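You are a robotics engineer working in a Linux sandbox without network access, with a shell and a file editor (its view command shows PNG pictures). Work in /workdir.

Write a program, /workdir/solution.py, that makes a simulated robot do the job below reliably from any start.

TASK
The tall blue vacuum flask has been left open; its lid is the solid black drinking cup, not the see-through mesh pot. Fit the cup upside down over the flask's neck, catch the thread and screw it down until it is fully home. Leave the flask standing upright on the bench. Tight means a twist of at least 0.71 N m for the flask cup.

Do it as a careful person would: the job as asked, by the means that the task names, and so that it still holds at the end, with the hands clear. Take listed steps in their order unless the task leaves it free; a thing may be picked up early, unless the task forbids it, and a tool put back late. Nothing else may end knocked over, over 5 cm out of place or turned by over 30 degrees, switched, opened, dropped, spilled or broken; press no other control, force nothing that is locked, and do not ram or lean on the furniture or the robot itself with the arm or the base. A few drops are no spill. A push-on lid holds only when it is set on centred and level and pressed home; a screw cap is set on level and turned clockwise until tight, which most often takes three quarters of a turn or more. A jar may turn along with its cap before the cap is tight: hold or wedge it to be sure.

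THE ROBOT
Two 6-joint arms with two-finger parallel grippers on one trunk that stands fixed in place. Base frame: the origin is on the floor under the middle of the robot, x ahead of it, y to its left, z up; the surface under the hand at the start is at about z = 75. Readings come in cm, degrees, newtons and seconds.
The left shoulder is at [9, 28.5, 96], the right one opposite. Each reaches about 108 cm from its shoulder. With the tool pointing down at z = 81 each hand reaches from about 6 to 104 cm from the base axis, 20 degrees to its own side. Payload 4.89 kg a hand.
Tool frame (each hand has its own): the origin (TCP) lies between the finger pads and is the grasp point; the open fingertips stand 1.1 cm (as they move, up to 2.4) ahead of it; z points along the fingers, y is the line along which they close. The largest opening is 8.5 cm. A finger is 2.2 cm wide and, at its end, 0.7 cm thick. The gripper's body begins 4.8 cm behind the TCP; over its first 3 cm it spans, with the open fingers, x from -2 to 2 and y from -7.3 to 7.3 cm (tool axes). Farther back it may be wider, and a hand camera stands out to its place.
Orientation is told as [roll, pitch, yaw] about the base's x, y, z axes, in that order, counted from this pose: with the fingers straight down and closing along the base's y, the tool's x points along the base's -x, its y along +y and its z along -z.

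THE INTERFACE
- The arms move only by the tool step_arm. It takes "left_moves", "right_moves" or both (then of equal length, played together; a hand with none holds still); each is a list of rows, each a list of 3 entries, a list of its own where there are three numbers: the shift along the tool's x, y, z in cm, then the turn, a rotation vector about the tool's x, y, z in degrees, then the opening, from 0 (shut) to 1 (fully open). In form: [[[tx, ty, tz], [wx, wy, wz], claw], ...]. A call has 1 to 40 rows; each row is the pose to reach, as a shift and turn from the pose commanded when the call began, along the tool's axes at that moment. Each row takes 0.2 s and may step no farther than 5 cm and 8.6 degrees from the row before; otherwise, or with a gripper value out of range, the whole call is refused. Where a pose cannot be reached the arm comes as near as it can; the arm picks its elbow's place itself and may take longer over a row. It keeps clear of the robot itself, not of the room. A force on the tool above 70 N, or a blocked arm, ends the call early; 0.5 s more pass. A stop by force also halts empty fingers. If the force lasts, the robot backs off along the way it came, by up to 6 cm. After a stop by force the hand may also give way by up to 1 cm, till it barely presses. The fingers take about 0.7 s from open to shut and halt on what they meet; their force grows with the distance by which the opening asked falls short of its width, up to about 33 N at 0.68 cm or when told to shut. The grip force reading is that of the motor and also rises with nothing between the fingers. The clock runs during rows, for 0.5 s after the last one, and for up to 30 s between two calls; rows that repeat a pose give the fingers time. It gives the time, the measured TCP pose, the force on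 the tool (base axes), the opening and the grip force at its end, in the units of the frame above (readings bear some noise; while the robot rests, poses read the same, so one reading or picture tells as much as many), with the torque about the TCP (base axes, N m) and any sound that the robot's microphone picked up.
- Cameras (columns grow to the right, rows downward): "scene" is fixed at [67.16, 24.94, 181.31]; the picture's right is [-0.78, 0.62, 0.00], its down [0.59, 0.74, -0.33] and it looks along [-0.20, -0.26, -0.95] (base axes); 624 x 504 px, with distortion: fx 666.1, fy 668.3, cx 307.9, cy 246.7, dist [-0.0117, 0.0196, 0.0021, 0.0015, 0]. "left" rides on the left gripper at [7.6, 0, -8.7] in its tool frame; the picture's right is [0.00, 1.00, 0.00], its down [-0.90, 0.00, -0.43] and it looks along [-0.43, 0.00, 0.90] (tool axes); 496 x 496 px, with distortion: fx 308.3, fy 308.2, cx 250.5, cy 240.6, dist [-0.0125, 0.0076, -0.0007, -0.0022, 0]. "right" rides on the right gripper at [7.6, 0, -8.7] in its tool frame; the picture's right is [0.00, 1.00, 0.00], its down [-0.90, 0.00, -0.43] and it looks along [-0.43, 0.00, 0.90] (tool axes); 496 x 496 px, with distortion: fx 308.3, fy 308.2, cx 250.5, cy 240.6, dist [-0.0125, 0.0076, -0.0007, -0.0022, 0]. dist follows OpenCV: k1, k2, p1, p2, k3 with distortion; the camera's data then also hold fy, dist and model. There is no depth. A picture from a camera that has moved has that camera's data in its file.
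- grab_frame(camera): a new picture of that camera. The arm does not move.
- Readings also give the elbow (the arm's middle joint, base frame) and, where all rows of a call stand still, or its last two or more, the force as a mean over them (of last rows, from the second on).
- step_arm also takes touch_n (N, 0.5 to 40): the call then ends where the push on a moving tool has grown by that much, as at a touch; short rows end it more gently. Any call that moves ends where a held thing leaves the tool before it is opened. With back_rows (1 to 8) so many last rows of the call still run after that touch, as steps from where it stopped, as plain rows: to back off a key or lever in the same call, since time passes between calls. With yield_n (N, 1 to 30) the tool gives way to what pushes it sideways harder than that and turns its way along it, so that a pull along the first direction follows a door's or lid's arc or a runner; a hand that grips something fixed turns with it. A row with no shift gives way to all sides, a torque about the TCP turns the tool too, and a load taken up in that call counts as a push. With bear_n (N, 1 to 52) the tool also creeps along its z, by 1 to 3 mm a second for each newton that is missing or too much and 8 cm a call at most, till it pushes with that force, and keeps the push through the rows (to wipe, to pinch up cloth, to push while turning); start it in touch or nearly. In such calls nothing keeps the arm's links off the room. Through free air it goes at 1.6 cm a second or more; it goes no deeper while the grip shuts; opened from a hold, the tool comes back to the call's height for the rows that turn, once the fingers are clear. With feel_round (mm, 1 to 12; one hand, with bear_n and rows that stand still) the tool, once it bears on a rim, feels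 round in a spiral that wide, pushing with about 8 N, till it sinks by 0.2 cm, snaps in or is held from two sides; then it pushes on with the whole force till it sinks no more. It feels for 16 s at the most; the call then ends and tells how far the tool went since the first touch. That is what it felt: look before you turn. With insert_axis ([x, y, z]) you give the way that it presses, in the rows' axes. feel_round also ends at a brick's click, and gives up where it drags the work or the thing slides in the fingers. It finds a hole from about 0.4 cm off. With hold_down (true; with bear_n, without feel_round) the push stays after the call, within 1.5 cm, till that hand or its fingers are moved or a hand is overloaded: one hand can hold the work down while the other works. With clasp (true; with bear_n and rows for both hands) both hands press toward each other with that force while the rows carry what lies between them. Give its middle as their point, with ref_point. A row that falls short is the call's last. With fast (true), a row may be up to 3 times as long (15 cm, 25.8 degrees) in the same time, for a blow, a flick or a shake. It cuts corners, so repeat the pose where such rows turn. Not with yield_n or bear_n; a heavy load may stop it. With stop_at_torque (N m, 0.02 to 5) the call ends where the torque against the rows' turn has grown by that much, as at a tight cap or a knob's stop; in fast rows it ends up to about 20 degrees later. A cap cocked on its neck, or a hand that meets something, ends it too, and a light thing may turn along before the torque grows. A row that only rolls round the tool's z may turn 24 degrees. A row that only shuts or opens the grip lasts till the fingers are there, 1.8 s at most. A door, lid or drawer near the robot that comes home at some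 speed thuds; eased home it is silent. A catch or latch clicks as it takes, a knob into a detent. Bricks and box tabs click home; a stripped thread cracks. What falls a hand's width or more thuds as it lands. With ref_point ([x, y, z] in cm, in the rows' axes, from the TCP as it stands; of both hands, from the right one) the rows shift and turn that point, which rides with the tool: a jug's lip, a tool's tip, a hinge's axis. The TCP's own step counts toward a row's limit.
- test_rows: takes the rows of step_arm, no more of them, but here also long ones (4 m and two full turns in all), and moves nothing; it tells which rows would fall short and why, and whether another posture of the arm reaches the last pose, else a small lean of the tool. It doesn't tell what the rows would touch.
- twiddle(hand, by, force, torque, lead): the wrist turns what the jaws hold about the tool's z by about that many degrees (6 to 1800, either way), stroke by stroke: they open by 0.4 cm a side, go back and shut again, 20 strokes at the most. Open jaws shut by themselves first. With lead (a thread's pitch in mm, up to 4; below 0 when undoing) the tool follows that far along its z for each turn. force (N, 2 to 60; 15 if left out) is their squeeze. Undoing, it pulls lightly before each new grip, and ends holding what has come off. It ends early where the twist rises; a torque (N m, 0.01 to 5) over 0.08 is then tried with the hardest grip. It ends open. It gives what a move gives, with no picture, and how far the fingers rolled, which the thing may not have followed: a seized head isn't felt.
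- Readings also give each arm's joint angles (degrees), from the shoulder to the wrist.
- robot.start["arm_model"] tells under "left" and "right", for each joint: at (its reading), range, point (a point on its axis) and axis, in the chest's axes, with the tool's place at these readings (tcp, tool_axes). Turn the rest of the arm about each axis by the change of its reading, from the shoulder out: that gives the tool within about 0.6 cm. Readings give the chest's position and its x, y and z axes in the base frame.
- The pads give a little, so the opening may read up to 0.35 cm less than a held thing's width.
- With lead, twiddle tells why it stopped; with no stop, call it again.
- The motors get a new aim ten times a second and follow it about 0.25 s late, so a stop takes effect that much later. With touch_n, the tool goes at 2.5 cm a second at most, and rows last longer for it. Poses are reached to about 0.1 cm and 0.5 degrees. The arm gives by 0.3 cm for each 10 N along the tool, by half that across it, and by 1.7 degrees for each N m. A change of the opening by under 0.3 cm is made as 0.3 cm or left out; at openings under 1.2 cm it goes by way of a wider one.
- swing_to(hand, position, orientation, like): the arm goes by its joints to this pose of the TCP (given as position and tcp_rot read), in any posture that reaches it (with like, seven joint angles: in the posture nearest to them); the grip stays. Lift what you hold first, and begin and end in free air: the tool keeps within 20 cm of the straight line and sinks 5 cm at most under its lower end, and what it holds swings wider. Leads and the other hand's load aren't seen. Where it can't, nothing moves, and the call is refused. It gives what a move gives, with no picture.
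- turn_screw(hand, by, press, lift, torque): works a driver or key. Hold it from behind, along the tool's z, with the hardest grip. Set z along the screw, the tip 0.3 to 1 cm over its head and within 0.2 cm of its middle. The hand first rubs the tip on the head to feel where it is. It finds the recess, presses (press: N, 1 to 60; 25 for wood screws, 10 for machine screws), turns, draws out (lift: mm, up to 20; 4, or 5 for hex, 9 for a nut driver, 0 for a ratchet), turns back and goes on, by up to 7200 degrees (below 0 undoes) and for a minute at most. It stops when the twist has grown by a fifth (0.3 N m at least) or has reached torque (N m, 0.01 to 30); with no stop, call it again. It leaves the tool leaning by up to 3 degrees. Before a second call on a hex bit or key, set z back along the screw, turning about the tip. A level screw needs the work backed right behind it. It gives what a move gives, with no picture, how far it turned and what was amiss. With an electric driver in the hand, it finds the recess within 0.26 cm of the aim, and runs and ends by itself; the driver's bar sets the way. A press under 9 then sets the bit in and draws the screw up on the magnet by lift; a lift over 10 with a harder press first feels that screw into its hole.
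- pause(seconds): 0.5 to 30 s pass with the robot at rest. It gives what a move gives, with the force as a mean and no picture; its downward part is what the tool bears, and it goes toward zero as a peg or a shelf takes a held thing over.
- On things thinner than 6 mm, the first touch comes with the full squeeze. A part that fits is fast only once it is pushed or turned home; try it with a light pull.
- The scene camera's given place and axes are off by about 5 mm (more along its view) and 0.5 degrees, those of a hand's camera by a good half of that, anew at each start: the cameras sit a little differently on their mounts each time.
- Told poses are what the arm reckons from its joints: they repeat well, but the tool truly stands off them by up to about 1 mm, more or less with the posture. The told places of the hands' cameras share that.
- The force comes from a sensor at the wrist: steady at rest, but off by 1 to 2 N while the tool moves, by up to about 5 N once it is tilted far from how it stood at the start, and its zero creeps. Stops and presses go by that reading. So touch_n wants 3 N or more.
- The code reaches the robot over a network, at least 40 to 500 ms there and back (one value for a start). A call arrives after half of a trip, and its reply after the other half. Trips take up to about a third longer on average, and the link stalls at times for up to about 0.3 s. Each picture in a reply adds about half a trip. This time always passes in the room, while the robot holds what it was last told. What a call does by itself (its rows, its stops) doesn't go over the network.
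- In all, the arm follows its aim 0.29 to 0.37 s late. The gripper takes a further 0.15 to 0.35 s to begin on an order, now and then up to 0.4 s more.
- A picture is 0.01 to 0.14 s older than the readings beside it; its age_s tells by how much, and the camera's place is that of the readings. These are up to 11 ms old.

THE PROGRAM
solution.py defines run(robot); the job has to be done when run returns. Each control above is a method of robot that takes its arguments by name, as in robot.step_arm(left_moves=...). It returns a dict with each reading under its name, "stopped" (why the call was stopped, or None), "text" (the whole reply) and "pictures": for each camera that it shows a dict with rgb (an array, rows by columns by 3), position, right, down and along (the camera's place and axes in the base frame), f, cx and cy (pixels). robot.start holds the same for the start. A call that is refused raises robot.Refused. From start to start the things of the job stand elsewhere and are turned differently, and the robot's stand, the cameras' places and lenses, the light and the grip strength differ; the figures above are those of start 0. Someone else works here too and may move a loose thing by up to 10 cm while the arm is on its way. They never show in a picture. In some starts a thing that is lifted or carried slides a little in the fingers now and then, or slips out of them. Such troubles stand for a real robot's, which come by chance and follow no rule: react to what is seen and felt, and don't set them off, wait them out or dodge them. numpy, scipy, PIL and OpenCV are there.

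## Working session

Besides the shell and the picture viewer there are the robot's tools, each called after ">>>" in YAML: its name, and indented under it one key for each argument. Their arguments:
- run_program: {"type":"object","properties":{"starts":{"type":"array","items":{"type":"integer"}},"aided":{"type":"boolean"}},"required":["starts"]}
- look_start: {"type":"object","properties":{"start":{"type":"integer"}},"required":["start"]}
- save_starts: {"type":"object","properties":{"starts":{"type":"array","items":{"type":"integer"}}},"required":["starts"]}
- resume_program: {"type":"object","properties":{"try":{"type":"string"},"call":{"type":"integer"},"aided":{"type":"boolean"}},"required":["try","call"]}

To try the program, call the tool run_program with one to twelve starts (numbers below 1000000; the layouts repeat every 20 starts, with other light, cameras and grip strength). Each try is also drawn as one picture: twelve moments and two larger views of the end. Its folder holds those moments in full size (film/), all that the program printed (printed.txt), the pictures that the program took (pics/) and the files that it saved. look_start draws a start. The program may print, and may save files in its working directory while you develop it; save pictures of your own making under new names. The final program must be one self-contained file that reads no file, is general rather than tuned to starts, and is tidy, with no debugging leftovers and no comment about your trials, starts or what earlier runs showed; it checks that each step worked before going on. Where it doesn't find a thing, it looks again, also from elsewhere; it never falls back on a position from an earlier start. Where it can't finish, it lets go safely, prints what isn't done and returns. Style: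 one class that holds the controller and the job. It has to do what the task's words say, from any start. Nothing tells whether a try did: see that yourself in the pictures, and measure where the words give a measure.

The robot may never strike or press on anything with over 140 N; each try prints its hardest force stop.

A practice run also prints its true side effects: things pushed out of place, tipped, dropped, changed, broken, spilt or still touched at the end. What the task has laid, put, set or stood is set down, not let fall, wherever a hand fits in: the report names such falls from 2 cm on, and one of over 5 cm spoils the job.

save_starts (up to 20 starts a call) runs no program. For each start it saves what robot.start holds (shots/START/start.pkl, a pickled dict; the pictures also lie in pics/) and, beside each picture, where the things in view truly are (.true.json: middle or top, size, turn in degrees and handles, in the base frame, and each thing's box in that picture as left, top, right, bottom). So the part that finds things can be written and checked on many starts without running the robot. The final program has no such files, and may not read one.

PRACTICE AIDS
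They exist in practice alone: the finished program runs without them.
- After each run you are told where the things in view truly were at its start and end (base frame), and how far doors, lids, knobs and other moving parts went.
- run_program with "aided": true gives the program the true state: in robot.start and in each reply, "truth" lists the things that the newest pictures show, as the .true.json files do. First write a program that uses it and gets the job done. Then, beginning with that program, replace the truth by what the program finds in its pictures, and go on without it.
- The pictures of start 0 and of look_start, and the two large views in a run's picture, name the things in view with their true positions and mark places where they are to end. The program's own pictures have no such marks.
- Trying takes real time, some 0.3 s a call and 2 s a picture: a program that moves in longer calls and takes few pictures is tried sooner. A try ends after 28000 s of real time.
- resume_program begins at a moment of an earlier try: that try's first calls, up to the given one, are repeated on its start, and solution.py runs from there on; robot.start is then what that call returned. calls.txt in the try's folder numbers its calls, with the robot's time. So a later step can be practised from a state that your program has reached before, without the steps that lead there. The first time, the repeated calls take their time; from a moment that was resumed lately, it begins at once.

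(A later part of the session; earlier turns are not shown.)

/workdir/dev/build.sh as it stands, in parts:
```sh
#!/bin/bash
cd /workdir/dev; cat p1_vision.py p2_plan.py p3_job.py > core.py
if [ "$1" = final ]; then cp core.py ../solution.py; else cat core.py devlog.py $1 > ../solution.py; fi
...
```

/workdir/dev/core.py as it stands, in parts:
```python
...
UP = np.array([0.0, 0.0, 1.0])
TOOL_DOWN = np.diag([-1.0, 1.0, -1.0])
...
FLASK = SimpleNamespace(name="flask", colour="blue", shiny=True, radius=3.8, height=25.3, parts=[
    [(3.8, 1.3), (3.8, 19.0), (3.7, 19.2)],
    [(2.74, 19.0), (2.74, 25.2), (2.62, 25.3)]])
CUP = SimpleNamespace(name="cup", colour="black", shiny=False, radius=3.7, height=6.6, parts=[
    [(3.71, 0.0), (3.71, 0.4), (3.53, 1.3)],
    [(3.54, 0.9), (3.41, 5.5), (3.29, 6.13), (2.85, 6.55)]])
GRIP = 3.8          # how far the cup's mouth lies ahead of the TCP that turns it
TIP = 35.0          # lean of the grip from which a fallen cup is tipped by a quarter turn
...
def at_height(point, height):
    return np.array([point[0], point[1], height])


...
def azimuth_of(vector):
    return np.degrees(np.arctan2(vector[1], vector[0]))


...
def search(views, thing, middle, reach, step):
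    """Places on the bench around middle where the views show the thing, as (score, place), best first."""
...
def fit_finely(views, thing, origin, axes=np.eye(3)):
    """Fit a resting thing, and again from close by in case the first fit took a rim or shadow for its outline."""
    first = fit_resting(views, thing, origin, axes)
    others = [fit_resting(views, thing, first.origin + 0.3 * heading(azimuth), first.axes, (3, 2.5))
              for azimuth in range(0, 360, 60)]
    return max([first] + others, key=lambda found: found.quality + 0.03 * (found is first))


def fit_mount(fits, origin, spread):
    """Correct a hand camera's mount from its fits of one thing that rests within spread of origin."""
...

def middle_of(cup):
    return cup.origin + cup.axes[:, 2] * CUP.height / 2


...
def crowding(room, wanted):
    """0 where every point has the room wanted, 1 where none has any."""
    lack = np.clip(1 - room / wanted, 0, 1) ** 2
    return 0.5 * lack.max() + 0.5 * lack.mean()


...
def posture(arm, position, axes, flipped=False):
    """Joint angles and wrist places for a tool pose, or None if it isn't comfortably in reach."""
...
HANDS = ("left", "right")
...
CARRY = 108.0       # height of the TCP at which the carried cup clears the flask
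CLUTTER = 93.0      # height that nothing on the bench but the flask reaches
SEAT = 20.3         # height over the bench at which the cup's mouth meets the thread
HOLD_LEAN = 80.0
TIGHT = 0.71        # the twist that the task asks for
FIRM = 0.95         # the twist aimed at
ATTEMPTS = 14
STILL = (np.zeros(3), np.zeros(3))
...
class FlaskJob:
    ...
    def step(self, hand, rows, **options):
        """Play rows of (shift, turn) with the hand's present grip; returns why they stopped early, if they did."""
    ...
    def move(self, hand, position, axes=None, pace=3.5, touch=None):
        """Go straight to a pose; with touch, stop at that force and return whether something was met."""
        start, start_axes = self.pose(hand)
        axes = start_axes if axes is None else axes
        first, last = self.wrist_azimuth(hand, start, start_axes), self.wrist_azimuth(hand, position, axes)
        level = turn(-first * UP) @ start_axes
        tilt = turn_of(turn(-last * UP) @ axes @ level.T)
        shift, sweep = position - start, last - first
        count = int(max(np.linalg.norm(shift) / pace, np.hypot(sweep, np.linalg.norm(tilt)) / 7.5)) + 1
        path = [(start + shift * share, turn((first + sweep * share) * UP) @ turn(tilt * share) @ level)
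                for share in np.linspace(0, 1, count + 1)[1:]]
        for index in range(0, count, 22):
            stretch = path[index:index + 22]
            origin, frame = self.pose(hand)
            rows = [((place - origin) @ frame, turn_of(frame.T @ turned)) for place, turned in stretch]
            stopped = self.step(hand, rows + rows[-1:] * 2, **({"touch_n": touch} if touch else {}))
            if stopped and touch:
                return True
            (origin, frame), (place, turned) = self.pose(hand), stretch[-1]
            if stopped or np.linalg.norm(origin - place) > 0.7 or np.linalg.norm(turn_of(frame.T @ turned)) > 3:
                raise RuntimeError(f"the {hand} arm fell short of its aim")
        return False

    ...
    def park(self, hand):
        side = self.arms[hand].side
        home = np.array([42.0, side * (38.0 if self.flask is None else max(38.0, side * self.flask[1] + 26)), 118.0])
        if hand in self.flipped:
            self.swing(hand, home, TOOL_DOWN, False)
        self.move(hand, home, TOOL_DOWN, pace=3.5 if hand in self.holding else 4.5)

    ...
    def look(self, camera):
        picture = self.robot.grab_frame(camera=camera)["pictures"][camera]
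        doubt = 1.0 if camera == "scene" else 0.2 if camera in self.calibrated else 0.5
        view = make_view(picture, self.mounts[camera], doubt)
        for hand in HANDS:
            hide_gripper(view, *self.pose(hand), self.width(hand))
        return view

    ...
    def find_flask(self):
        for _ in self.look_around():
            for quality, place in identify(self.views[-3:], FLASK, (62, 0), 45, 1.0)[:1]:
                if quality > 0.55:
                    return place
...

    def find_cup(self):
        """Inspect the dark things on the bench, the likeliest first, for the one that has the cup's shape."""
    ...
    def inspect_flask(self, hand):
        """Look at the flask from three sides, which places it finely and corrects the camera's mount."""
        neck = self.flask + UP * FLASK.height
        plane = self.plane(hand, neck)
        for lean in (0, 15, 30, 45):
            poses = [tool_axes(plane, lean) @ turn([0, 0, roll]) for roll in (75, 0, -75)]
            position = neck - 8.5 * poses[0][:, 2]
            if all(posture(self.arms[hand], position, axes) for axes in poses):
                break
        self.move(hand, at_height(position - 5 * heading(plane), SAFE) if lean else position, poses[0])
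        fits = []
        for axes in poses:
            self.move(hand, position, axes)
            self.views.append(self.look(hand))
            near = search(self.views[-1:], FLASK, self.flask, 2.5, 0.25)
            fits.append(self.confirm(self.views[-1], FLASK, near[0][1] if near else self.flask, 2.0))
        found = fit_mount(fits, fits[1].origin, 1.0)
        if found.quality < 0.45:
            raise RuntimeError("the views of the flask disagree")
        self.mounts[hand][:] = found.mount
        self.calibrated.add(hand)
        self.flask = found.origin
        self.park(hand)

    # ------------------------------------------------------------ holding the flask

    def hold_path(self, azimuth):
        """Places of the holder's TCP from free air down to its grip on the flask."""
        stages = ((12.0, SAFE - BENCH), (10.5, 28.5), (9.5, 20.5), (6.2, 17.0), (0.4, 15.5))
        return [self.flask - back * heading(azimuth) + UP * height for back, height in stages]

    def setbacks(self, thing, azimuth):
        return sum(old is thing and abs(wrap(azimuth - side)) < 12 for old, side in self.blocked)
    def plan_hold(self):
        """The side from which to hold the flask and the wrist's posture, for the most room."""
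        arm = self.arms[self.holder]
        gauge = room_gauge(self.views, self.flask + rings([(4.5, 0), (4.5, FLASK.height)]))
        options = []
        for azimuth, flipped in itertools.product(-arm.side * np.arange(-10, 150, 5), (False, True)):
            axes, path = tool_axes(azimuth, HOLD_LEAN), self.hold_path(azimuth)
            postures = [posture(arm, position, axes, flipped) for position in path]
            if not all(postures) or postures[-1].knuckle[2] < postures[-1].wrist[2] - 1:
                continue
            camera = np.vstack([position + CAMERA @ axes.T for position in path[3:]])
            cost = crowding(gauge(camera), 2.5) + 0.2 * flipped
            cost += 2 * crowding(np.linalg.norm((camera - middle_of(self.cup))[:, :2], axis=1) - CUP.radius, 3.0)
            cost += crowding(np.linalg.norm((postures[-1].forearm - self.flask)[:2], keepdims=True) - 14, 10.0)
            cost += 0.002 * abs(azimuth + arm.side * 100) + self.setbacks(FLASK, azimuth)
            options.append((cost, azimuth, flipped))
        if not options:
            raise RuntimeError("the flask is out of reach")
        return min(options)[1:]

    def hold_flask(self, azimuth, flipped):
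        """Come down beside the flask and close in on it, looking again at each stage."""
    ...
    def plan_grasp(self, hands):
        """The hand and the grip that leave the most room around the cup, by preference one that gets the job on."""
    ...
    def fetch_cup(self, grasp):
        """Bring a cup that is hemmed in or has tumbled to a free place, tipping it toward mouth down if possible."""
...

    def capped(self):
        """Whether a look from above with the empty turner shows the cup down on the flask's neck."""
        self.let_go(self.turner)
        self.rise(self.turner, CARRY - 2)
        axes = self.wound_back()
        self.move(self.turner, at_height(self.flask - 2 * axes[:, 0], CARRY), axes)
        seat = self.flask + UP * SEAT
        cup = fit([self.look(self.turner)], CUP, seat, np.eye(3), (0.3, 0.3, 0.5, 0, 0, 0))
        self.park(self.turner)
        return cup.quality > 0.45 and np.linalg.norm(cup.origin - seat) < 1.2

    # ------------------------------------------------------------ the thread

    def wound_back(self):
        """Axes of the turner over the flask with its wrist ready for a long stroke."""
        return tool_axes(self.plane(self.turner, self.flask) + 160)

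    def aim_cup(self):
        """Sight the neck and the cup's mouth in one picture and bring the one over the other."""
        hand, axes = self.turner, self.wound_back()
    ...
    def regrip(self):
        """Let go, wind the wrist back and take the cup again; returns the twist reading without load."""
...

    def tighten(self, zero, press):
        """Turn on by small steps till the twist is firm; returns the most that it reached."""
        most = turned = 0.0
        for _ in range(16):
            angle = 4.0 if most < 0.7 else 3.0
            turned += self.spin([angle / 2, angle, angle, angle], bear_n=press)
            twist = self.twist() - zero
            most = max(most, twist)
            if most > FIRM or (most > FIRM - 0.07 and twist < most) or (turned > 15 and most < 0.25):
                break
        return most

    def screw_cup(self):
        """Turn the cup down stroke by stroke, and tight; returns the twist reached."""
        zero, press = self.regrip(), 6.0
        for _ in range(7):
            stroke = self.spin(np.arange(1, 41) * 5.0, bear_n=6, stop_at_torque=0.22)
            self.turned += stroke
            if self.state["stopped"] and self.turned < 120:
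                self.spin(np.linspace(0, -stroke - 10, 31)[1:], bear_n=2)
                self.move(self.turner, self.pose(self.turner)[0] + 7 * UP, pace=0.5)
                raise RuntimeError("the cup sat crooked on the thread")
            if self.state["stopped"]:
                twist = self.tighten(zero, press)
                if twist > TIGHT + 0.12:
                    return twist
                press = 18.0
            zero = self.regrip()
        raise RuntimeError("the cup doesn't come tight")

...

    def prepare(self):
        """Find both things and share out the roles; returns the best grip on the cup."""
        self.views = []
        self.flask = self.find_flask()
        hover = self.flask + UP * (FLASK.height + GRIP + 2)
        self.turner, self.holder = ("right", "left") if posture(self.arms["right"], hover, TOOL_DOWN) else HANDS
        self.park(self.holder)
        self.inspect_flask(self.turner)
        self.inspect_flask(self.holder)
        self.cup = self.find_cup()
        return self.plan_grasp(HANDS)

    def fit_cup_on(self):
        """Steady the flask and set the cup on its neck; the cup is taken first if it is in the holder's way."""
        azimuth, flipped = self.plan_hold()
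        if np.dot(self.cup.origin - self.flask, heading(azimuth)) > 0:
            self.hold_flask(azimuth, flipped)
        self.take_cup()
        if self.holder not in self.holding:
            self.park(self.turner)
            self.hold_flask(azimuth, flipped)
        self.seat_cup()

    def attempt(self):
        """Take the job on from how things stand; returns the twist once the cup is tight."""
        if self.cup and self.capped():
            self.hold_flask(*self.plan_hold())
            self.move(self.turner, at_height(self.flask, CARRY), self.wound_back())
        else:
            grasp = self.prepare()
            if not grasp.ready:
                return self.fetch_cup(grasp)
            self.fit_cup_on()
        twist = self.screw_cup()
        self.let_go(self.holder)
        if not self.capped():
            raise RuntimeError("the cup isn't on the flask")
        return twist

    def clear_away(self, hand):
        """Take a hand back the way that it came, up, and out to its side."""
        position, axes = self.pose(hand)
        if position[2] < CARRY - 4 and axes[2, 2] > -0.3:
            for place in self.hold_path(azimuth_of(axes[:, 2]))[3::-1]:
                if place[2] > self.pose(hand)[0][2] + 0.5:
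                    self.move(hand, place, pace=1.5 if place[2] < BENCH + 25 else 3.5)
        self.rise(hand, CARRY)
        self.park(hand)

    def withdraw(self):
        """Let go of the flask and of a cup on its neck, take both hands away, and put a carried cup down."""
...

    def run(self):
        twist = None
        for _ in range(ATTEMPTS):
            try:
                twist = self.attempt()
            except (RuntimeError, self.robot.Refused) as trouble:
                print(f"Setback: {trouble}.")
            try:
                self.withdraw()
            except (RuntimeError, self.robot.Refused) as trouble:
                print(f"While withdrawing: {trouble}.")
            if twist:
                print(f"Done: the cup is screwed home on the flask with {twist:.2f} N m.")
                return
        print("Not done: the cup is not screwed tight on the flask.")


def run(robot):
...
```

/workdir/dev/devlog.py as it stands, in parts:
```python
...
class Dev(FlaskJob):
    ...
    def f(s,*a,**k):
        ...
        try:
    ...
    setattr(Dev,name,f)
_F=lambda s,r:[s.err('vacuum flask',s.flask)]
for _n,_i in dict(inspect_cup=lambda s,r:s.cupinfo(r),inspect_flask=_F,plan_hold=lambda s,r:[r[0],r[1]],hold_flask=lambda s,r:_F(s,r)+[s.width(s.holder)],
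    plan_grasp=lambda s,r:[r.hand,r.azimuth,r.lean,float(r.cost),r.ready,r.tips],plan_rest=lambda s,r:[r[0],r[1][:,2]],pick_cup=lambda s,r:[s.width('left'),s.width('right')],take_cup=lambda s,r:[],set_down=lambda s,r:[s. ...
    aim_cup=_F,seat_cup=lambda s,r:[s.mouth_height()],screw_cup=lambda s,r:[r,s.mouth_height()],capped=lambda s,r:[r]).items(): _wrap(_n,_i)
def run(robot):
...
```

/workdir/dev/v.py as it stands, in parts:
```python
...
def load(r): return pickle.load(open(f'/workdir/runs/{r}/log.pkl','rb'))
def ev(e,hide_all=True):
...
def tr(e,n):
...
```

```bash
cd /workdir/runs; for s in 54 44; do echo == $s; sed -n '9,62p' 019_start$s/printed.txt | cut -c1-150; done
```

```text
== 54
116.3 take_cup mouth[0.04 0.   3.67] true[ 0.04 -0.06  3.81] tilt 0
124.1 aim_cup [-0.1, 0.05] mouth[-0.01 -0.    3.5 ] true[ 0.02 -0.04  3.82] tilt 0
131.1 seat_cup 20.61 touc>20.62[ 0.   -0.01] bear>20.61[0.   0.01]
141.6 free 2 0.06 [-0.1, 0.0, 3.2]
144.5 free 6 0.07 [1.5, 0.7, 7.0]
147.5 free 18 0.05 [-0.9, 0.4, 19.4]
150.4 free 30 0.07 [-0.7, -4.3, 29.8]
175.9 t 0.06 (14.0, -164.0, [62.4, -0.7, 98.4])
178.1 t 0.05 (10.0, -164.0, [62.4, -0.6, 98.4])
180.2 t 0.09 (6.0, -164.0, [62.4, -0.7, 98.3])
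182.4 t 0.07 (2.0, -164.0, [62.4, -0.6, 98.3])
184.6 t 0.07 (-2.0, -164.0, [62.4, -0.7, 98.3])
186.7 t 0.07 (-6.0, -164.0, [62.4, -0.7, 98.3])
188.9 t 0.08 (-10.0, -164.0, [62.4, -0.7, 98.3])
191.1 t 0.09 (-14.0, -164.0, [62.4, -0.7, 98.3])
193.2 t 0.04 (-18.0, -164.0, [62.4, -0.7, 98.3])
Setback: the right arm fell short of its aim.
239.3 capped True
239.3 plan_hold -100.0 False
260.6 hold_flask [0.04, 0.05] 7.36 0.44/0.05 0.74/0.03 0.74/0.02
280.3 free 2 0.08 [0.6, -3.6, 2.3]
283.2 free 6 0.39 [-1.5, -5.6, 4.3]
286.1 free 18 1.19 [0.6, 0.7, 12.8]
289.1 MOVED  vacuum flask [62.3, -0.5, 87.6] [62.6, -0.4, 87.7] 0
289.1 free 30 1.22 [-3.6, 3.5, 30.5]
291.7 MOVED  vacuum flask [62.6, -0.4, 87.7] [62.6, 0.0, 87.7] 2
291.7 MOVED  flask cup [62.5, -0.4, 98.2] [62.5, 0.3, 98.3] 2
297.4 MOVED  vacuum flask [62.6, 0.0, 87.7] [62.2, -0.3, 87.7] 1
297.4 MOVED  flask cup [62.5, 0.3, 98.3] [62.2, -0.4, 98.2] 1
Setback: the right arm fell short of its aim.
While withdrawing: the right arm fell short of its aim.
312.9 capped True
312.9 plan_hold -100.0 False
332.5 hold_flask [-0.15, -0.48] 7.33 0.43/0.62 0.74/0.42 0.72/0.41
349.2 MOVED  flask cup [62.0, -0.1, 98.2] [62.0, -0.4, 98.2] 0
352.2 free 2 0.25 [0.9, 0.2, 0.2]
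355.1 free 6 0.64 [-0.4, 1.9, 3.0]
358.0 MOVED  vacuum flask [62.0, -0.4, 87.6] [62.2, 0.0, 87.6] 0
358.0 free 18 1.04 [-7.0, 5.0, 15.8]
360.9 free 30 0.8 [-6.9, 13.9, 28.3]
363.7 MOVED  vacuum flask [62.4, 0.1, 87.7] [62.3, 0.5, 87.7] 1
363.7 MOVED  flask cup [62.3, -0.2, 98.3] [62.2, 0.6, 98.2] 1
369.5 MOVED  vacuum flask [62.3, 0.5, 87.7] [61.8, 0.5, 87.8] 2
369.5 MOVED  flask cup [62.2, 0.6, 98.2] [61.4, 0.3, 98.3] 2
Setback: the right arm fell short of its aim.
372.6 MOVED  flask cup [61.4, 0.3, 98.3] [61.0, 0.4, 98.3] 3
375.1 MOVED  vacuum flask [61.6, 0.5, 87.8] [62.2, 0.7, 87.7] 0
375.1 MOVED  flask cup [61.0, 0.4, 98.3] [62.2, 0.7, 98.2] 0
409.3 capped False
426.7 inspect_flask right [0.0, 0.12] 0.36/1.82 0.38/1.60 0.39/1.69
Setback: the views of the flask disagree.
449.1 capped True
449.1 plan_hold -125.0 False
470.9 hold_flask [0.02, 0.11] 7.3 0.43/0.17 0.78/0.17 0.73/0.13
== 44
120.2 take_cup mouth[0.01 0.   3.63] true[-0.05 -0.03  3.79] tilt 0
128.3 aim_cup [-0.01, 0.03] mouth[ 0.06 -0.    3.57] true[-0.08 -0.05  3.75] tilt 0
135.5 seat_cup 20.5 touc>20.50[ 0.08 -0.01] bear>20.50[-0.04 -0.01]
147.2 free 2 0.06 [-0.1, -1.3, 1.2]
150.2 free 6 0.07 [-0.1, -1.4, 6.0]
153.3 free 18 0.07 [-2.0, -2.9, 18.0]
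156.3 free 30 0.08 [-1.5, -3.6, 32.1]
182.5 t 0.07 (26.0, -31.0, [60.3, 7.6, 98.4])
184.9 t 0.05 (22.0, -31.0, [60.3, 7.6, 98.4])
187.2 t 0.09 (18.0, -31.0, [60.3, 7.6, 98.4])
189.6 t 0.04 (14.0, -31.0, [60.3, 7.6, 98.4])
192.0 t 0.06 (10.0, -31.0, [60.3, 7.6, 98.3])
194.3 t 0.07 (6.0, -31.0, [60.3, 7.6, 98.3])
196.7 t 0.09 (2.0, -31.0, [60.3, 7.6, 98.3])
199.1 t 0.07 (-2.0, -31.0, [60.3, 7.6, 98.3])
201.5 t 0.05 (-6.0, -31.0, [60.2, 7.6, 98.3])
Setback: the right arm fell short of its aim.
249.7 capped True
249.7 plan_hold -95.0 False
271.3 hold_flask [0.09, 0.02] 7.35 0.46/0.10 0.70/0.03 0.75/0.02
292.1 free 2 0.08 [0.0, -2.3, 2.7]
295.2 free 6 0.36 [-0.5, -3.9, 6.9]
298.2 free 18 1.21 [0.7, -0.9, 14.4]
301.3 MOVED  vacuum flask [60.2, 7.6, 87.7] [60.3, 8.1, 87.7] 1
301.3 free 30 0.97 [-0.7, 4.9, 28.8]
Setback: row 1 steps farther than a row can; nothing moved.
314.4 MOVED  vacuum flask [60.3, 8.1, 87.7] [60.1, 8.3, 87.6] 0
314.4 MOVED  flask cup [60.4, 7.9, 98.2] [60.1, 8.3, 98.2] 0
While withdrawing: the right arm fell short of its aim.
327.4 capped True
327.4 plan_hold -95.0 False
347.9 hold_flask [-0.03, -0.66] 7.2 0.42/0.73 0.72/0.65 0.78/0.61
365.5 MOVED  flask cup [60.1, 8.3, 98.2] [60.1, 7.9, 98.2] 1
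368.6 MOVED  vacuum flask [60.1, 8.1, 87.7] [60.0, 7.7, 87.7] 0
368.6 free 2 0.79 [-1.3, 1.0, 3.2]
371.6 MOVED  vacuum flask [60.0, 7.7, 87.7] [60.1, 8.1, 87.7] 0
371.6 free 6 0.43 [-2.7, 3.5, 5.2]
374.6 MOVED  vacuum flask [60.1, 8.1, 87.7] [60.4, 8.7, 87.7] 1
374.6 free 18 0.92 [-17.2, 1.4, 20.1]
377.7 free 30 1.28 [-10.0, 12.8, 28.9]
379.5 MOVED  flask cup [60.4, 8.2, 98.3] [60.5, 8.5, 98.2] 1
385.3 MOVED  vacuum flask [60.4, 8.6, 87.7] [59.9, 8.4, 87.8] 3
385.3 MOVED  flask cup [60.5, 8.5, 98.2] [60.1, 7.9, 98.3] 3
Setback: the right arm fell short of its aim.
390.9 MOVED  vacuum flask [59.9, 8.4, 87.8] [59.8, 9.1, 87.7] 0
390.9 MOVED  flask cup [60.0, 7.9, 98.3] [59.8, 9.0, 98.2] 0
While withdrawing: the right arm fell short of its aim.
404.1 capped False
411.0 MOVED  vacuum flask [59.8, 9.1, 87.7] [60.2, 10.0, 87.6] 0
411.0 MOVED  flask cup [59.8, 9.1, 98.2] [60.2, 10.0, 98.2] 0
449.1 inspect_flask right [-0.0, -0.04] 0.39/1.66 0.42/1.41 0.40/1.55
467.6 inspect_flask left [0.03, 0.02] 0.43/1.71 0.39/1.45 0.40/1.88
493.6 inspect_cup [48.05, 8.9, 75.0] [47.65, 9.07, 78.3] [0.0, 0.0, 1.0] q 0.25 true [60.2, 10.0, 98.2] 111.0 0
518.3 inspect_cup [53.52, 23.26, 75.0] [53.19, 23.75, 78.7] [-0.11, 0.99, 0.0] q 0.3 true [60.2, 10.0, 98.2] 111.0 0
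```

```bash
cd /workdir/dev; cat > z.py <<'E'
from v import *
for r in ('019_start54','019_start44'):
    L=load(r)
    for e in L[:45]:
        if e['cam']=='scene' or e['tag']=='aim_cup': print(e['tag'],e['cam'],e['pose']['right'][0].round(2),round(azimuth_of(e['pose']['right'][1][:,1])),e['width'])
E
python3 z.py; sed -n 56,100p ../runs/019_start54/calls.txt | tr '\n' ';'
```

```text
 scene [ 47.71 -29.41 122.87] 90 {'left': 8.51, 'right': 8.51}
 scene [ 41.93 -37.95 118.08] 90 {'left': 8.51, 'right': 8.51}
aim_cup right [ 55.38  -1.23 108.02] -85 {'left': 7.36, 'right': 7.36}
 scene [62.36 -0.66 98.34] 71 {'left': 7.36, 'right': 7.33}
 scene [62.37 -0.65 98.34] 67 {'left': 7.36, 'right': 7.33}
 scene [62.37 -0.65 98.33] 64 {'left': 7.36, 'right': 7.33}
 scene [62.37 -0.64 98.33] 59 {'left': 7.36, 'right': 7.33}
 scene [62.36 -0.66 98.32] 56 {'left': 7.36, 'right': 7.33}
 scene [62.36 -0.66 98.32] 51 {'left': 7.36, 'right': 7.33}
 scene [62.37 -0.66 98.31] 47 {'left': 7.36, 'right': 7.33}
 scene [62.37 -0.65 98.31] 43 {'left': 7.36, 'right': 7.33}
 scene [62.37 -0.65 98.31] 39 {'left': 7.36, 'right': 7.33}
 scene [ 42.04 -38.05 118.04] 90 {'left': 8.48, 'right': 8.51}
 scene [ 45.75 -12.47 119.76] 90 {'left': 8.52, 'right': 8.52}
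 scene [ 42.   -38.01 118.03] 90 {'left': 8.52, 'right': 8.52}
aim_cup right [ 53.39   6.16 107.95] -78 {'left': 7.35, 'right': 7.35}
 scene [60.15  7.61 98.24] 78 {'left': 7.35, 'right': 7.35}
 scene [60.13  7.61 98.23] 74 {'left': 7.35, 'right': 7.35}
 scene [60.14  7.62 98.22] 70 {'left': 7.35, 'right': 7.35}
 scene [60.13  7.62 98.22] 66 {'left': 7.35, 'right': 7.35}
 scene [60.13  7.63 98.21] 62 {'left': 7.35, 'right': 7.35}
 scene [60.15  7.64 98.21] 58 {'left': 7.35, 'right': 7.35}
 scene [60.15  7.65 98.2 ] 54 {'left': 7.35, 'right': 7.35}
 scene [60.16  7.66 98.18] 50 {'left': 7.35, 'right': 7.35}
 scene [60.15  7.66 98.17] 46 {'left': 7.35, 'right': 7.35}
 scene [ 41.96 -38.   118.04] 90 {'left': 8.52, 'right': 8.49}
56 128.6 s step_arm;57 131.1 s step_arm;58 133.2 s step_arm;59 134.8 s step_arm;60 136.3 s step_arm;61 138.7 s step_arm;62 141.6 s step_arm;63 144.5 s step_arm;64 147.5 s step_arm;65 150.4 s step_arm;66 153.0 s step_arm;67 158.7 s step_arm;68 161.0 s step_arm;69 162.9 s step_arm;70 165.3 s step_arm;71 174.2 s step_arm;72 175.9 s step_arm;73 176.2 s grab_frame;74 178.1 s step_arm;75 178.4 s grab_frame;76 180.2 s step_arm;77 180.5 s grab_frame;78 182.4 s step_arm;79 182.7 s grab_frame;80 184.6 s step_arm;81 184.8 s grab_frame;82 186.7 s step_arm;83 187.0 s grab_frame;84 188.9 s step_arm;85 189.2 s grab_frame;86 191.1 s step_arm;87 191.3 s grab_frame;88 193.2 s step_arm;89 193.4 s grab_frame;90 196.2 s step_arm;91 202.0 s step_arm;92 203.7 s step_arm;93 206.0 s step_arm;94 210.3 s step_arm;95 212.5 s step_arm;96 214.6 s step_arm;97 216.5 s step_arm;98 218.4 s step_arm;99 223.4 s step_arm;100 229.2 s step_arm;
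```

```bash
cd /workdir; cat > solution.py <<'E'
def run(robot):
    def p(t,r): print(t,r['right_position'],r['right_tcp_rot'],r['right_force'],r['right_ft_torque'],r['right_gripper_width'],r['stopped'])
    p('start',robot.pause(seconds=.5))
    r=robot.step_arm(right_moves=[[[0,0,0],[0,0,0],1.]]*2); p('open',r); print(r['text'][:400])
    p('wait',robot.pause(seconds=1))
    r=robot.step_arm(right_moves=[[[0,0,0],[0,0,-7.*k],1.] for k in range(1,23)]); p('back',r)
    p('wait',robot.pause(seconds=1))
E
```

```text
(no output)
```

>>> resume_program:
  try: "019_start54"
  call: 89
  aided: true

```text
start 54: the program ran to its end; ended at 206 s after 5 calls; force stops 0; side effects: flask is still touched; picture: runs/020_start54/film.png
truly, at the start (base frame, cm): vacuum flask middle [62.3, -0.6, 87.6], turned -164.0 degrees; packing carton back flap middle [57.5, -35.6, 86.8], turned to 4.0 degrees (shut -90.0, open 60.0); packing carton right flap middle [67.3, -21.4, 86.3], turned to 5.0 degrees (shut -90.0, open 60.0); pen pot middle [48.0, 4.0, 79.9], turned 90.0 degrees
truly, at the end (base frame, cm): vacuum flask middle [62.4, -0.7, 87.6], turned -164.0 degrees; flask cup middle [62.4, -0.7, 98.3], turned -18.0 degrees; pen pot middle [48.0, 4.0, 79.9], turned 90.0 degrees; white tub lid middle [80.0, 0.0, 82.9], turned 90.0 degrees; white parts tub middle [80.0, 0.0, 79.0], turned 90.0 degrees; packing carton right flap middle [67.3, -21.4, 86.3], turned to 5.0 degrees (shut -90.0, open 60.0); ink pad middle [50.0, 20.0, 75.8], turned -90.0 degrees; marker pen middle [68.0, 24.0, 75.9], turned 110.0 degrees; packing carton back flap middle [57.5, -35.6, 86.8], turned to 4.0 degrees (shut -90.0, open 60.0); packing carton middle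 [68.0, -35.0, 78.1], turned 93.0 degrees; packing carton front flap middle [78.7, -34.4, 86.7], turned to 6.0 degrees (shut -90.0, open 60.0); rubber stamp middle [46.0, 32.0, 78.9], turned -100.0 degrees; wiping cloth middle [91.8, 30.2, 75.1], its own corners [[104.3, 20.4, 75.1], [101.8, 42.0, 75.1], [80.0, 39.6, 75.1], [82.4, 18.0, 75.1]], 100% lying open
truly, parts that move: packing carton back flap turns from -90 (shut) to 60 (open) degrees: 4 at the start, 4 to 4 on the way, 4 at the end; packing carton right flap turns from -90 (shut) to 60 (open) degrees: 5 at the start, 5 to 5 on the way, 5 at the end; packing carton front flap turns from -90 (shut) to 60 (open) degrees: 6 at the start, 6 to 6 on the way, 6 at the end; packing carton left flap turns from -90 (shut) to 60 (open) degrees: 7 at the start, 7 to 7 on the way, 7 at the end
start [62.36, -0.65, 98.3] [-0.1, 0.4, -50.9] [-2.8, 1.0, 18.7] [0.1, 0.19, 0.07] 7.33 None
open [62.36, -0.64, 98.31] [-0.1, 0.3, -50.9] [0.5, 0.1, 0.4] [-0.01, 0.08, 0.02] 8.51 None
time_s: 197.1
left_position: [62.46, -0.15, 90.42]
left_tcp_rot: [-0.6, -79.9, -99.4]
left_force: [0.0, -0.2, 3.8]
left_mean force: [0.43, 0.0, 3.57]
left_ft_torque: [0.51, -0.1, -0.06]
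left_gripper_width: 7.36
left_finger_force: 25.8
left_joint angles: [4.9, 39.9, 0.0, 99.1, 112.7, 11.3, -116.6]
left_elbow: [33.1, 39.0, 128.59]
right_position: [62.36, -0.64, 98.31]
right_tcp_rot: [-0.1, 0.3, -50.
wait [62.36, -0.65, 98.31] [-0.1, 0.3, -50.9] [0.5, -0.1, 0.5] [0.01, 0.07, 0.02] 8.51 None
back [62.35, -0.69, 97.39] [0.7, 0.0, 103.3] [-0.5, -0.5, 0.3] [0.07, -0.08, 0.01] 8.51 None
wait [62.35, -0.69, 97.39] [0.7, 0.0, 103.1] [-0.5, -0.6, 0.5] [0.08, -0.07, 0.02] 8.51 None
```

```bash
cd /workdir/dev; python3 - <<'E'
def sub(s,a,b,new):
    i=s.index(a); j=s.index(b,i); return s[:i]+new+s[j:]
def rep(s,a,b):
    assert s.count(a)==1,a; return s.replace(a,b)
s=open('p1_vision.py').read()
s=rep(s,"GRIP = 3.8 ","""SEAT = 20.3         # height over the bench at which the cup's mouth meets the thread
CAPPED = SimpleNamespace(colour="blue", shiny=True, parts=FLASK.parts[:1] + [
    [(radius, height + SEAT - 0.2) for radius, height in part] for part in CUP.parts])
GRIP = 3.8 """)
open('p1_vision.py','w').write(s)
s=open('p2_plan.py').read()
s=rep(s,"def middle_of(cup):",'''def fit_flask(views, place):
    """The flask's place and the camera's mount from one hand's views, and whether the cup is on the flask."""
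    nearby = [(search([view], FLASK, place, 2.5, 0.25) or [(0, place)])[0][1] for view in views]
    results = []
    for shape in (FLASK, CAPPED):
        fits = [fit_finely([view], shape, near) for view, near in zip(views, nearby)]
        results.append(fit_mount(fits, np.median([f.origin for f in fits], axis=0), 1.0))
        results[-1].capped = shape is CAPPED
    return max(results, key=lambda found: found.quality)


def middle_of(cup):''')
open('p2_plan.py','w').write(s)
E
python3 - <<'E'
s=open('/workdir/dev/p3_job.py').read()
def sub(s,a,b,new):
    i=s.index(a); j=s.index(b,i); return s[:i]+new+s[j:]
def rep(s,a,b):
    assert s.count(a)==1,a; return s.replace(a,b)
s=rep(s,"SEAT = 20.3         # height over the bench at which the cup's mouth meets the thread\n","")
s=rep(s,'''which places it finely and corrects the camera's mount."""''','''to place it and correct the camera; returns whether it is capped."""''')
s=sub(s,"        fits = []\n        for axes in poses:","    # ------------------------------------------------------------ holding",'''        for axes in poses:
            self.move(hand, position, axes)
            self.views.append(self.look(hand))
        self.park(hand)
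        found = fit_flask(self.views[-3:], self.flask)
        if found.quality < 0.5:
            raise RuntimeError("the flask isn't standing where it was")
        self.mounts[hand][:] = found.mount
        self.calibrated.add(hand)
        self.flask = found.origin
        return found.capped

''')
s=rep(s,"            cost += 2 * crowding(np.linalg.norm((camera - middle_of(self.cup))[:, :2], axis=1) - CUP.radius, 3.0)\n",
"            if self.cup:\n                cost += 2 * crowding(np.linalg.norm((camera - middle_of(self.cup))[:, :2], axis=1) - CUP.radius, 3.0)\n")
s=sub(s,"    def capped(self):","    # ------------------------------------------------------------ the thread","")
s=rep(s,"np.linalg.norm(origin - place) > 0.7","np.linalg.norm(origin - place) > 1.0")
s=rep(s,"def tighten(self, zero, press):","def tighten(self, zero):")
s=rep(s,'''"""Turn on by small steps till the twist is firm; returns the most that it reached."""''','''"""Turn on by small steps till the twist is firm, pressing so that the bench helps to hold the flask."""''')
s=rep(s,"bear_n=press)","bear_n=15)")
s=rep(s,"                break\n        return most","                break\n        self.step(self.turner, [STILL] * 4, bear_n=3)\n        return most")
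s=rep(s,"zero, press = self.regrip(), 6.0\n        for _ in range(7):\n","for _ in range(7):\n            zero = self.regrip()\n")
s=sub(s,"            if self.state[\"stopped\"]:\n                twist = self.tighten","        raise RuntimeError(\"the cup doesn't come tight\")",'''            twist = self.tighten(zero) if self.state["stopped"] else 0.0
            if twist > TIGHT + 0.12:
                return twist
''')
s=sub(s,"    def prepare(self):","    def fit_cup_on",'''    def survey(self):
        """Find the flask and share out the roles; returns whether the cup is on the flask."""
        self.views, self.cup = [], None
        self.flask = self.find_flask()
        hover = self.flask + UP * (FLASK.height + GRIP + 2)
        self.turner, self.holder = ("right", "left") if posture(self.arms["right"], hover, TOOL_DOWN) else HANDS
        self.park(self.holder)
        return all([self.inspect_flask(self.turner), self.inspect_flask(self.holder)])

''')
s=sub(s,"    def attempt(self):","    def clear_away",'''    def attempt(self):
        """Take the job on from how things stand; returns the twist once the cup is seen to be on and is tight."""
        if self.survey():
            self.hold_flask(*self.plan_hold())
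            self.move(self.turner, at_height(self.flask, CARRY), self.wound_back())
        else:
            self.cup = self.find_cup()
            grasp = self.plan_grasp(HANDS)
            if not grasp.ready:
                return self.fetch_cup(grasp)
            self.fit_cup_on()
        twist = self.screw_cup()
        self.withdraw()
        if not self.inspect_flask(self.turner):
            raise RuntimeError("the cup isn't on the flask")
        return twist

''')
s=sub(s,"    def run(self):","def run(robot)",'''    def run(self):
        for _ in range(ATTEMPTS):
            try:
                twist = self.attempt()
                if twist:
                    print(f"Done: the cup is screwed home on the flask with {twist:.2f} N m.")
                    return
            except (RuntimeError, self.robot.Refused) as trouble:
                print(f"Setback: {trouble}.")
                for _ in range(2):
                    with suppress(RuntimeError, self.robot.Refused):
                        self.withdraw()
                        break
        print("Not done: the cup is not screwed tight on the flask.")


''')
open('/workdir/dev/p3_job.py','w').write(s)
s=open('/workdir/dev/devlog.py').read()
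s=rep(s,",capped=lambda s,r:[r])",")")
s=rep(s,"inspect_flask=_F,","inspect_flask=lambda s,r:_F(s,r)+[r,*_Q[-2:]],")
s=rep(s,"_F=lambda","_Q=[];_fm=fit_mount\ndef fit_mount(*a):\n    r=_fm(*a); _Q.append(float(r.quality)); return r\n_F=lambda")
open('/workdir/dev/devlog.py','w').write(s)
E
./build.sh; awk 'length>120{print FILENAME": "FNR": "length}' core.py
cat > z.py <<'E'
from v import *; import core,glob,time
from multiprocessing import Pool
Q=[];fm=core.fit_mount
def spy(*a):
    r=fm(*a); Q.append((round(float(r.quality),2),r.origin[:2].round(2).tolist())); return r
core.fit_mount=spy
def one(r):
    L=load(r); es=[e for e in L if e['tag']=='inspect_flask']; out=[]; groups={}
    for e in es: groups.setdefault(e['n'],[]).append(e)
    gs=[g for g in groups.values() if len(g)==3]
    for g in (gs[:2]+gs[2:6] if r[:3]=='019' else gs[:2]):
        vs=[ev(e) for e in g]; m=np.zeros(6)
        for v in vs: v.mount=m
        t=time.time(); f=fit_flask(vs,g[0]['flask']); T=tr(g[1],'vacuum flask')
        out.append(f"{r} {g[0]['cam']} {f.capped} {Q[-2:]} {T and T['centre']} {time.time()-t:.1f}")
    return '\n'.join(out)
rs=[r.split('/')[-1] for r in sorted(glob.glob('/workdir/runs/01[69]*')+glob.glob('/workdir/runs/018_start47'))]
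with Pool(6) as p: print('\n'.join(p.map(one,rs)))
E
nproc; python3 z.py
```

```text
2
016_start103 right False [(0.92, [63.25, 14.43]), (0.46, [63.25, 14.43])] None 4.7
016_start103 left False [(0.91, [63.27, 14.47]), (0.45, [63.29, 14.48])] None 3.6
016_start106 right False [(0.82, [54.41, 15.46]), (0.46, [54.43, 15.44])] None 3.0
016_start106 left False [(0.94, [54.38, 15.45]), (0.4, [54.34, 15.62])] None 4.1
016_start108 right False [(0.9, [58.46, 20.21]), (0.31, [58.43, 20.25])] None 3.8
016_start108 left False [(0.96, [58.64, 20.22]), (0.45, [58.66, 20.23])] None 2.4
016_start110 right False [(0.68, [60.66, 14.93]), (0.39, [60.64, 15.0])] None 4.2
016_start110 left False [(0.95, [60.57, 14.8]), (0.46, [60.59, 14.79])] None 2.6
016_start111 right False [(0.84, [50.18, 11.15]), (0.4, [50.16, 11.18])] None 3.4
016_start111 left False [(0.92, [50.19, 11.17]), (0.44, [50.19, 11.17])] None 3.9
016_start112 right False [(0.89, [48.02, 6.38]), (0.46, [48.02, 6.37])] None 5.9
016_start112 left False [(0.97, [48.03, 6.42]), (0.43, [48.03, 6.44])] None 5.7
016_start114 right False [(0.92, [62.35, -0.61]), (0.38, [62.25, -0.54])] None 5.5
016_start114 left False [(0.98, [62.32, -0.6]), (0.37, [62.29, -0.61])] None 4.1
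016_start115 right False [(0.89, [56.06, 18.89]), (0.47, [56.07, 18.88])] None 3.1
016_start115 left False [(0.95, [56.07, 18.88]), (0.43, [56.09, 18.88])] None 4.7
016_start116 right False [(0.9, [55.08, 5.7]), (0.44, [55.09, 5.76])] None 3.7
016_start116 left False [(0.92, [54.97, 5.77]), (0.46, [54.95, 5.77])] None 2.4
016_start117 right False [(0.94, [68.53, 0.43]), (0.43, [68.55, 0.45])] None 3.8
016_start117 left False [(0.94, [68.53, 0.46]), (0.43, [68.55, 0.48])] None 3.7
016_start118 right False [(0.9, [57.68, 14.39]), (0.46, [57.7, 14.4])] None 2.9
016_start118 left False [(0.96, [57.68, 14.36]), (0.45, [57.7, 14.38])] None 3.3
016_start119 right False [(0.88, [55.96, 16.29]), (0.46, [55.96, 16.28])] None 4.9
016_start119 left False [(0.93, [55.98, 16.23]), (0.43, [55.98, 16.21])] None 2.7
018_start47 left False [(0.83, [77.43, 18.7]), (0.45, [77.45, 18.71])] [77.4, 18.7, 87.6] 3.4
018_start47 right False [(0.84, [77.43, 18.74]), (0.49, [77.5, 18.76])] [77.4, 18.7, 87.6] 2.9
019_start44 right False [(0.97, [60.17, 7.6]), (0.44, [60.17, 7.59])] [60.2, 7.6, 87.6] 3.0
019_start44 left False [(0.92, [60.22, 7.62]), (0.42, [60.23, 7.61])] [60.2, 7.6, 87.6] 2.3
019_start44 right True [(0.46, [60.19, 9.96]), (0.73, [60.19, 9.96])] [60.2, 10.0, 87.6] 1.8
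019_start44 left True [(0.47, [60.24, 10.02]), (0.85, [60.21, 10.01])] [60.2, 10.0, 87.6] 1.5
019_start44 right True [(0.47, [60.18, 9.99]), (0.78, [60.17, 10.05])] [60.2, 10.0, 87.6] 1.8
019_start44 left True [(0.47, [60.23, 10.0]), (0.84, [60.24, 10.0])] [60.2, 10.0, 87.6] 1.9
019_start54 right False [(0.87, [62.28, -0.57]), (0.34, [62.26, -0.56])] [62.3, -0.6, 87.6] 3.4
019_start54 left False [(0.97, [62.27, -0.56]), (0.45, [62.26, -0.55])] [62.3, -0.6, 87.6] 2.2
019_start54 right True [(0.43, [62.25, 0.81]), (0.81, [62.24, 0.85])] [62.3, 0.8, 87.6] 1.7
```

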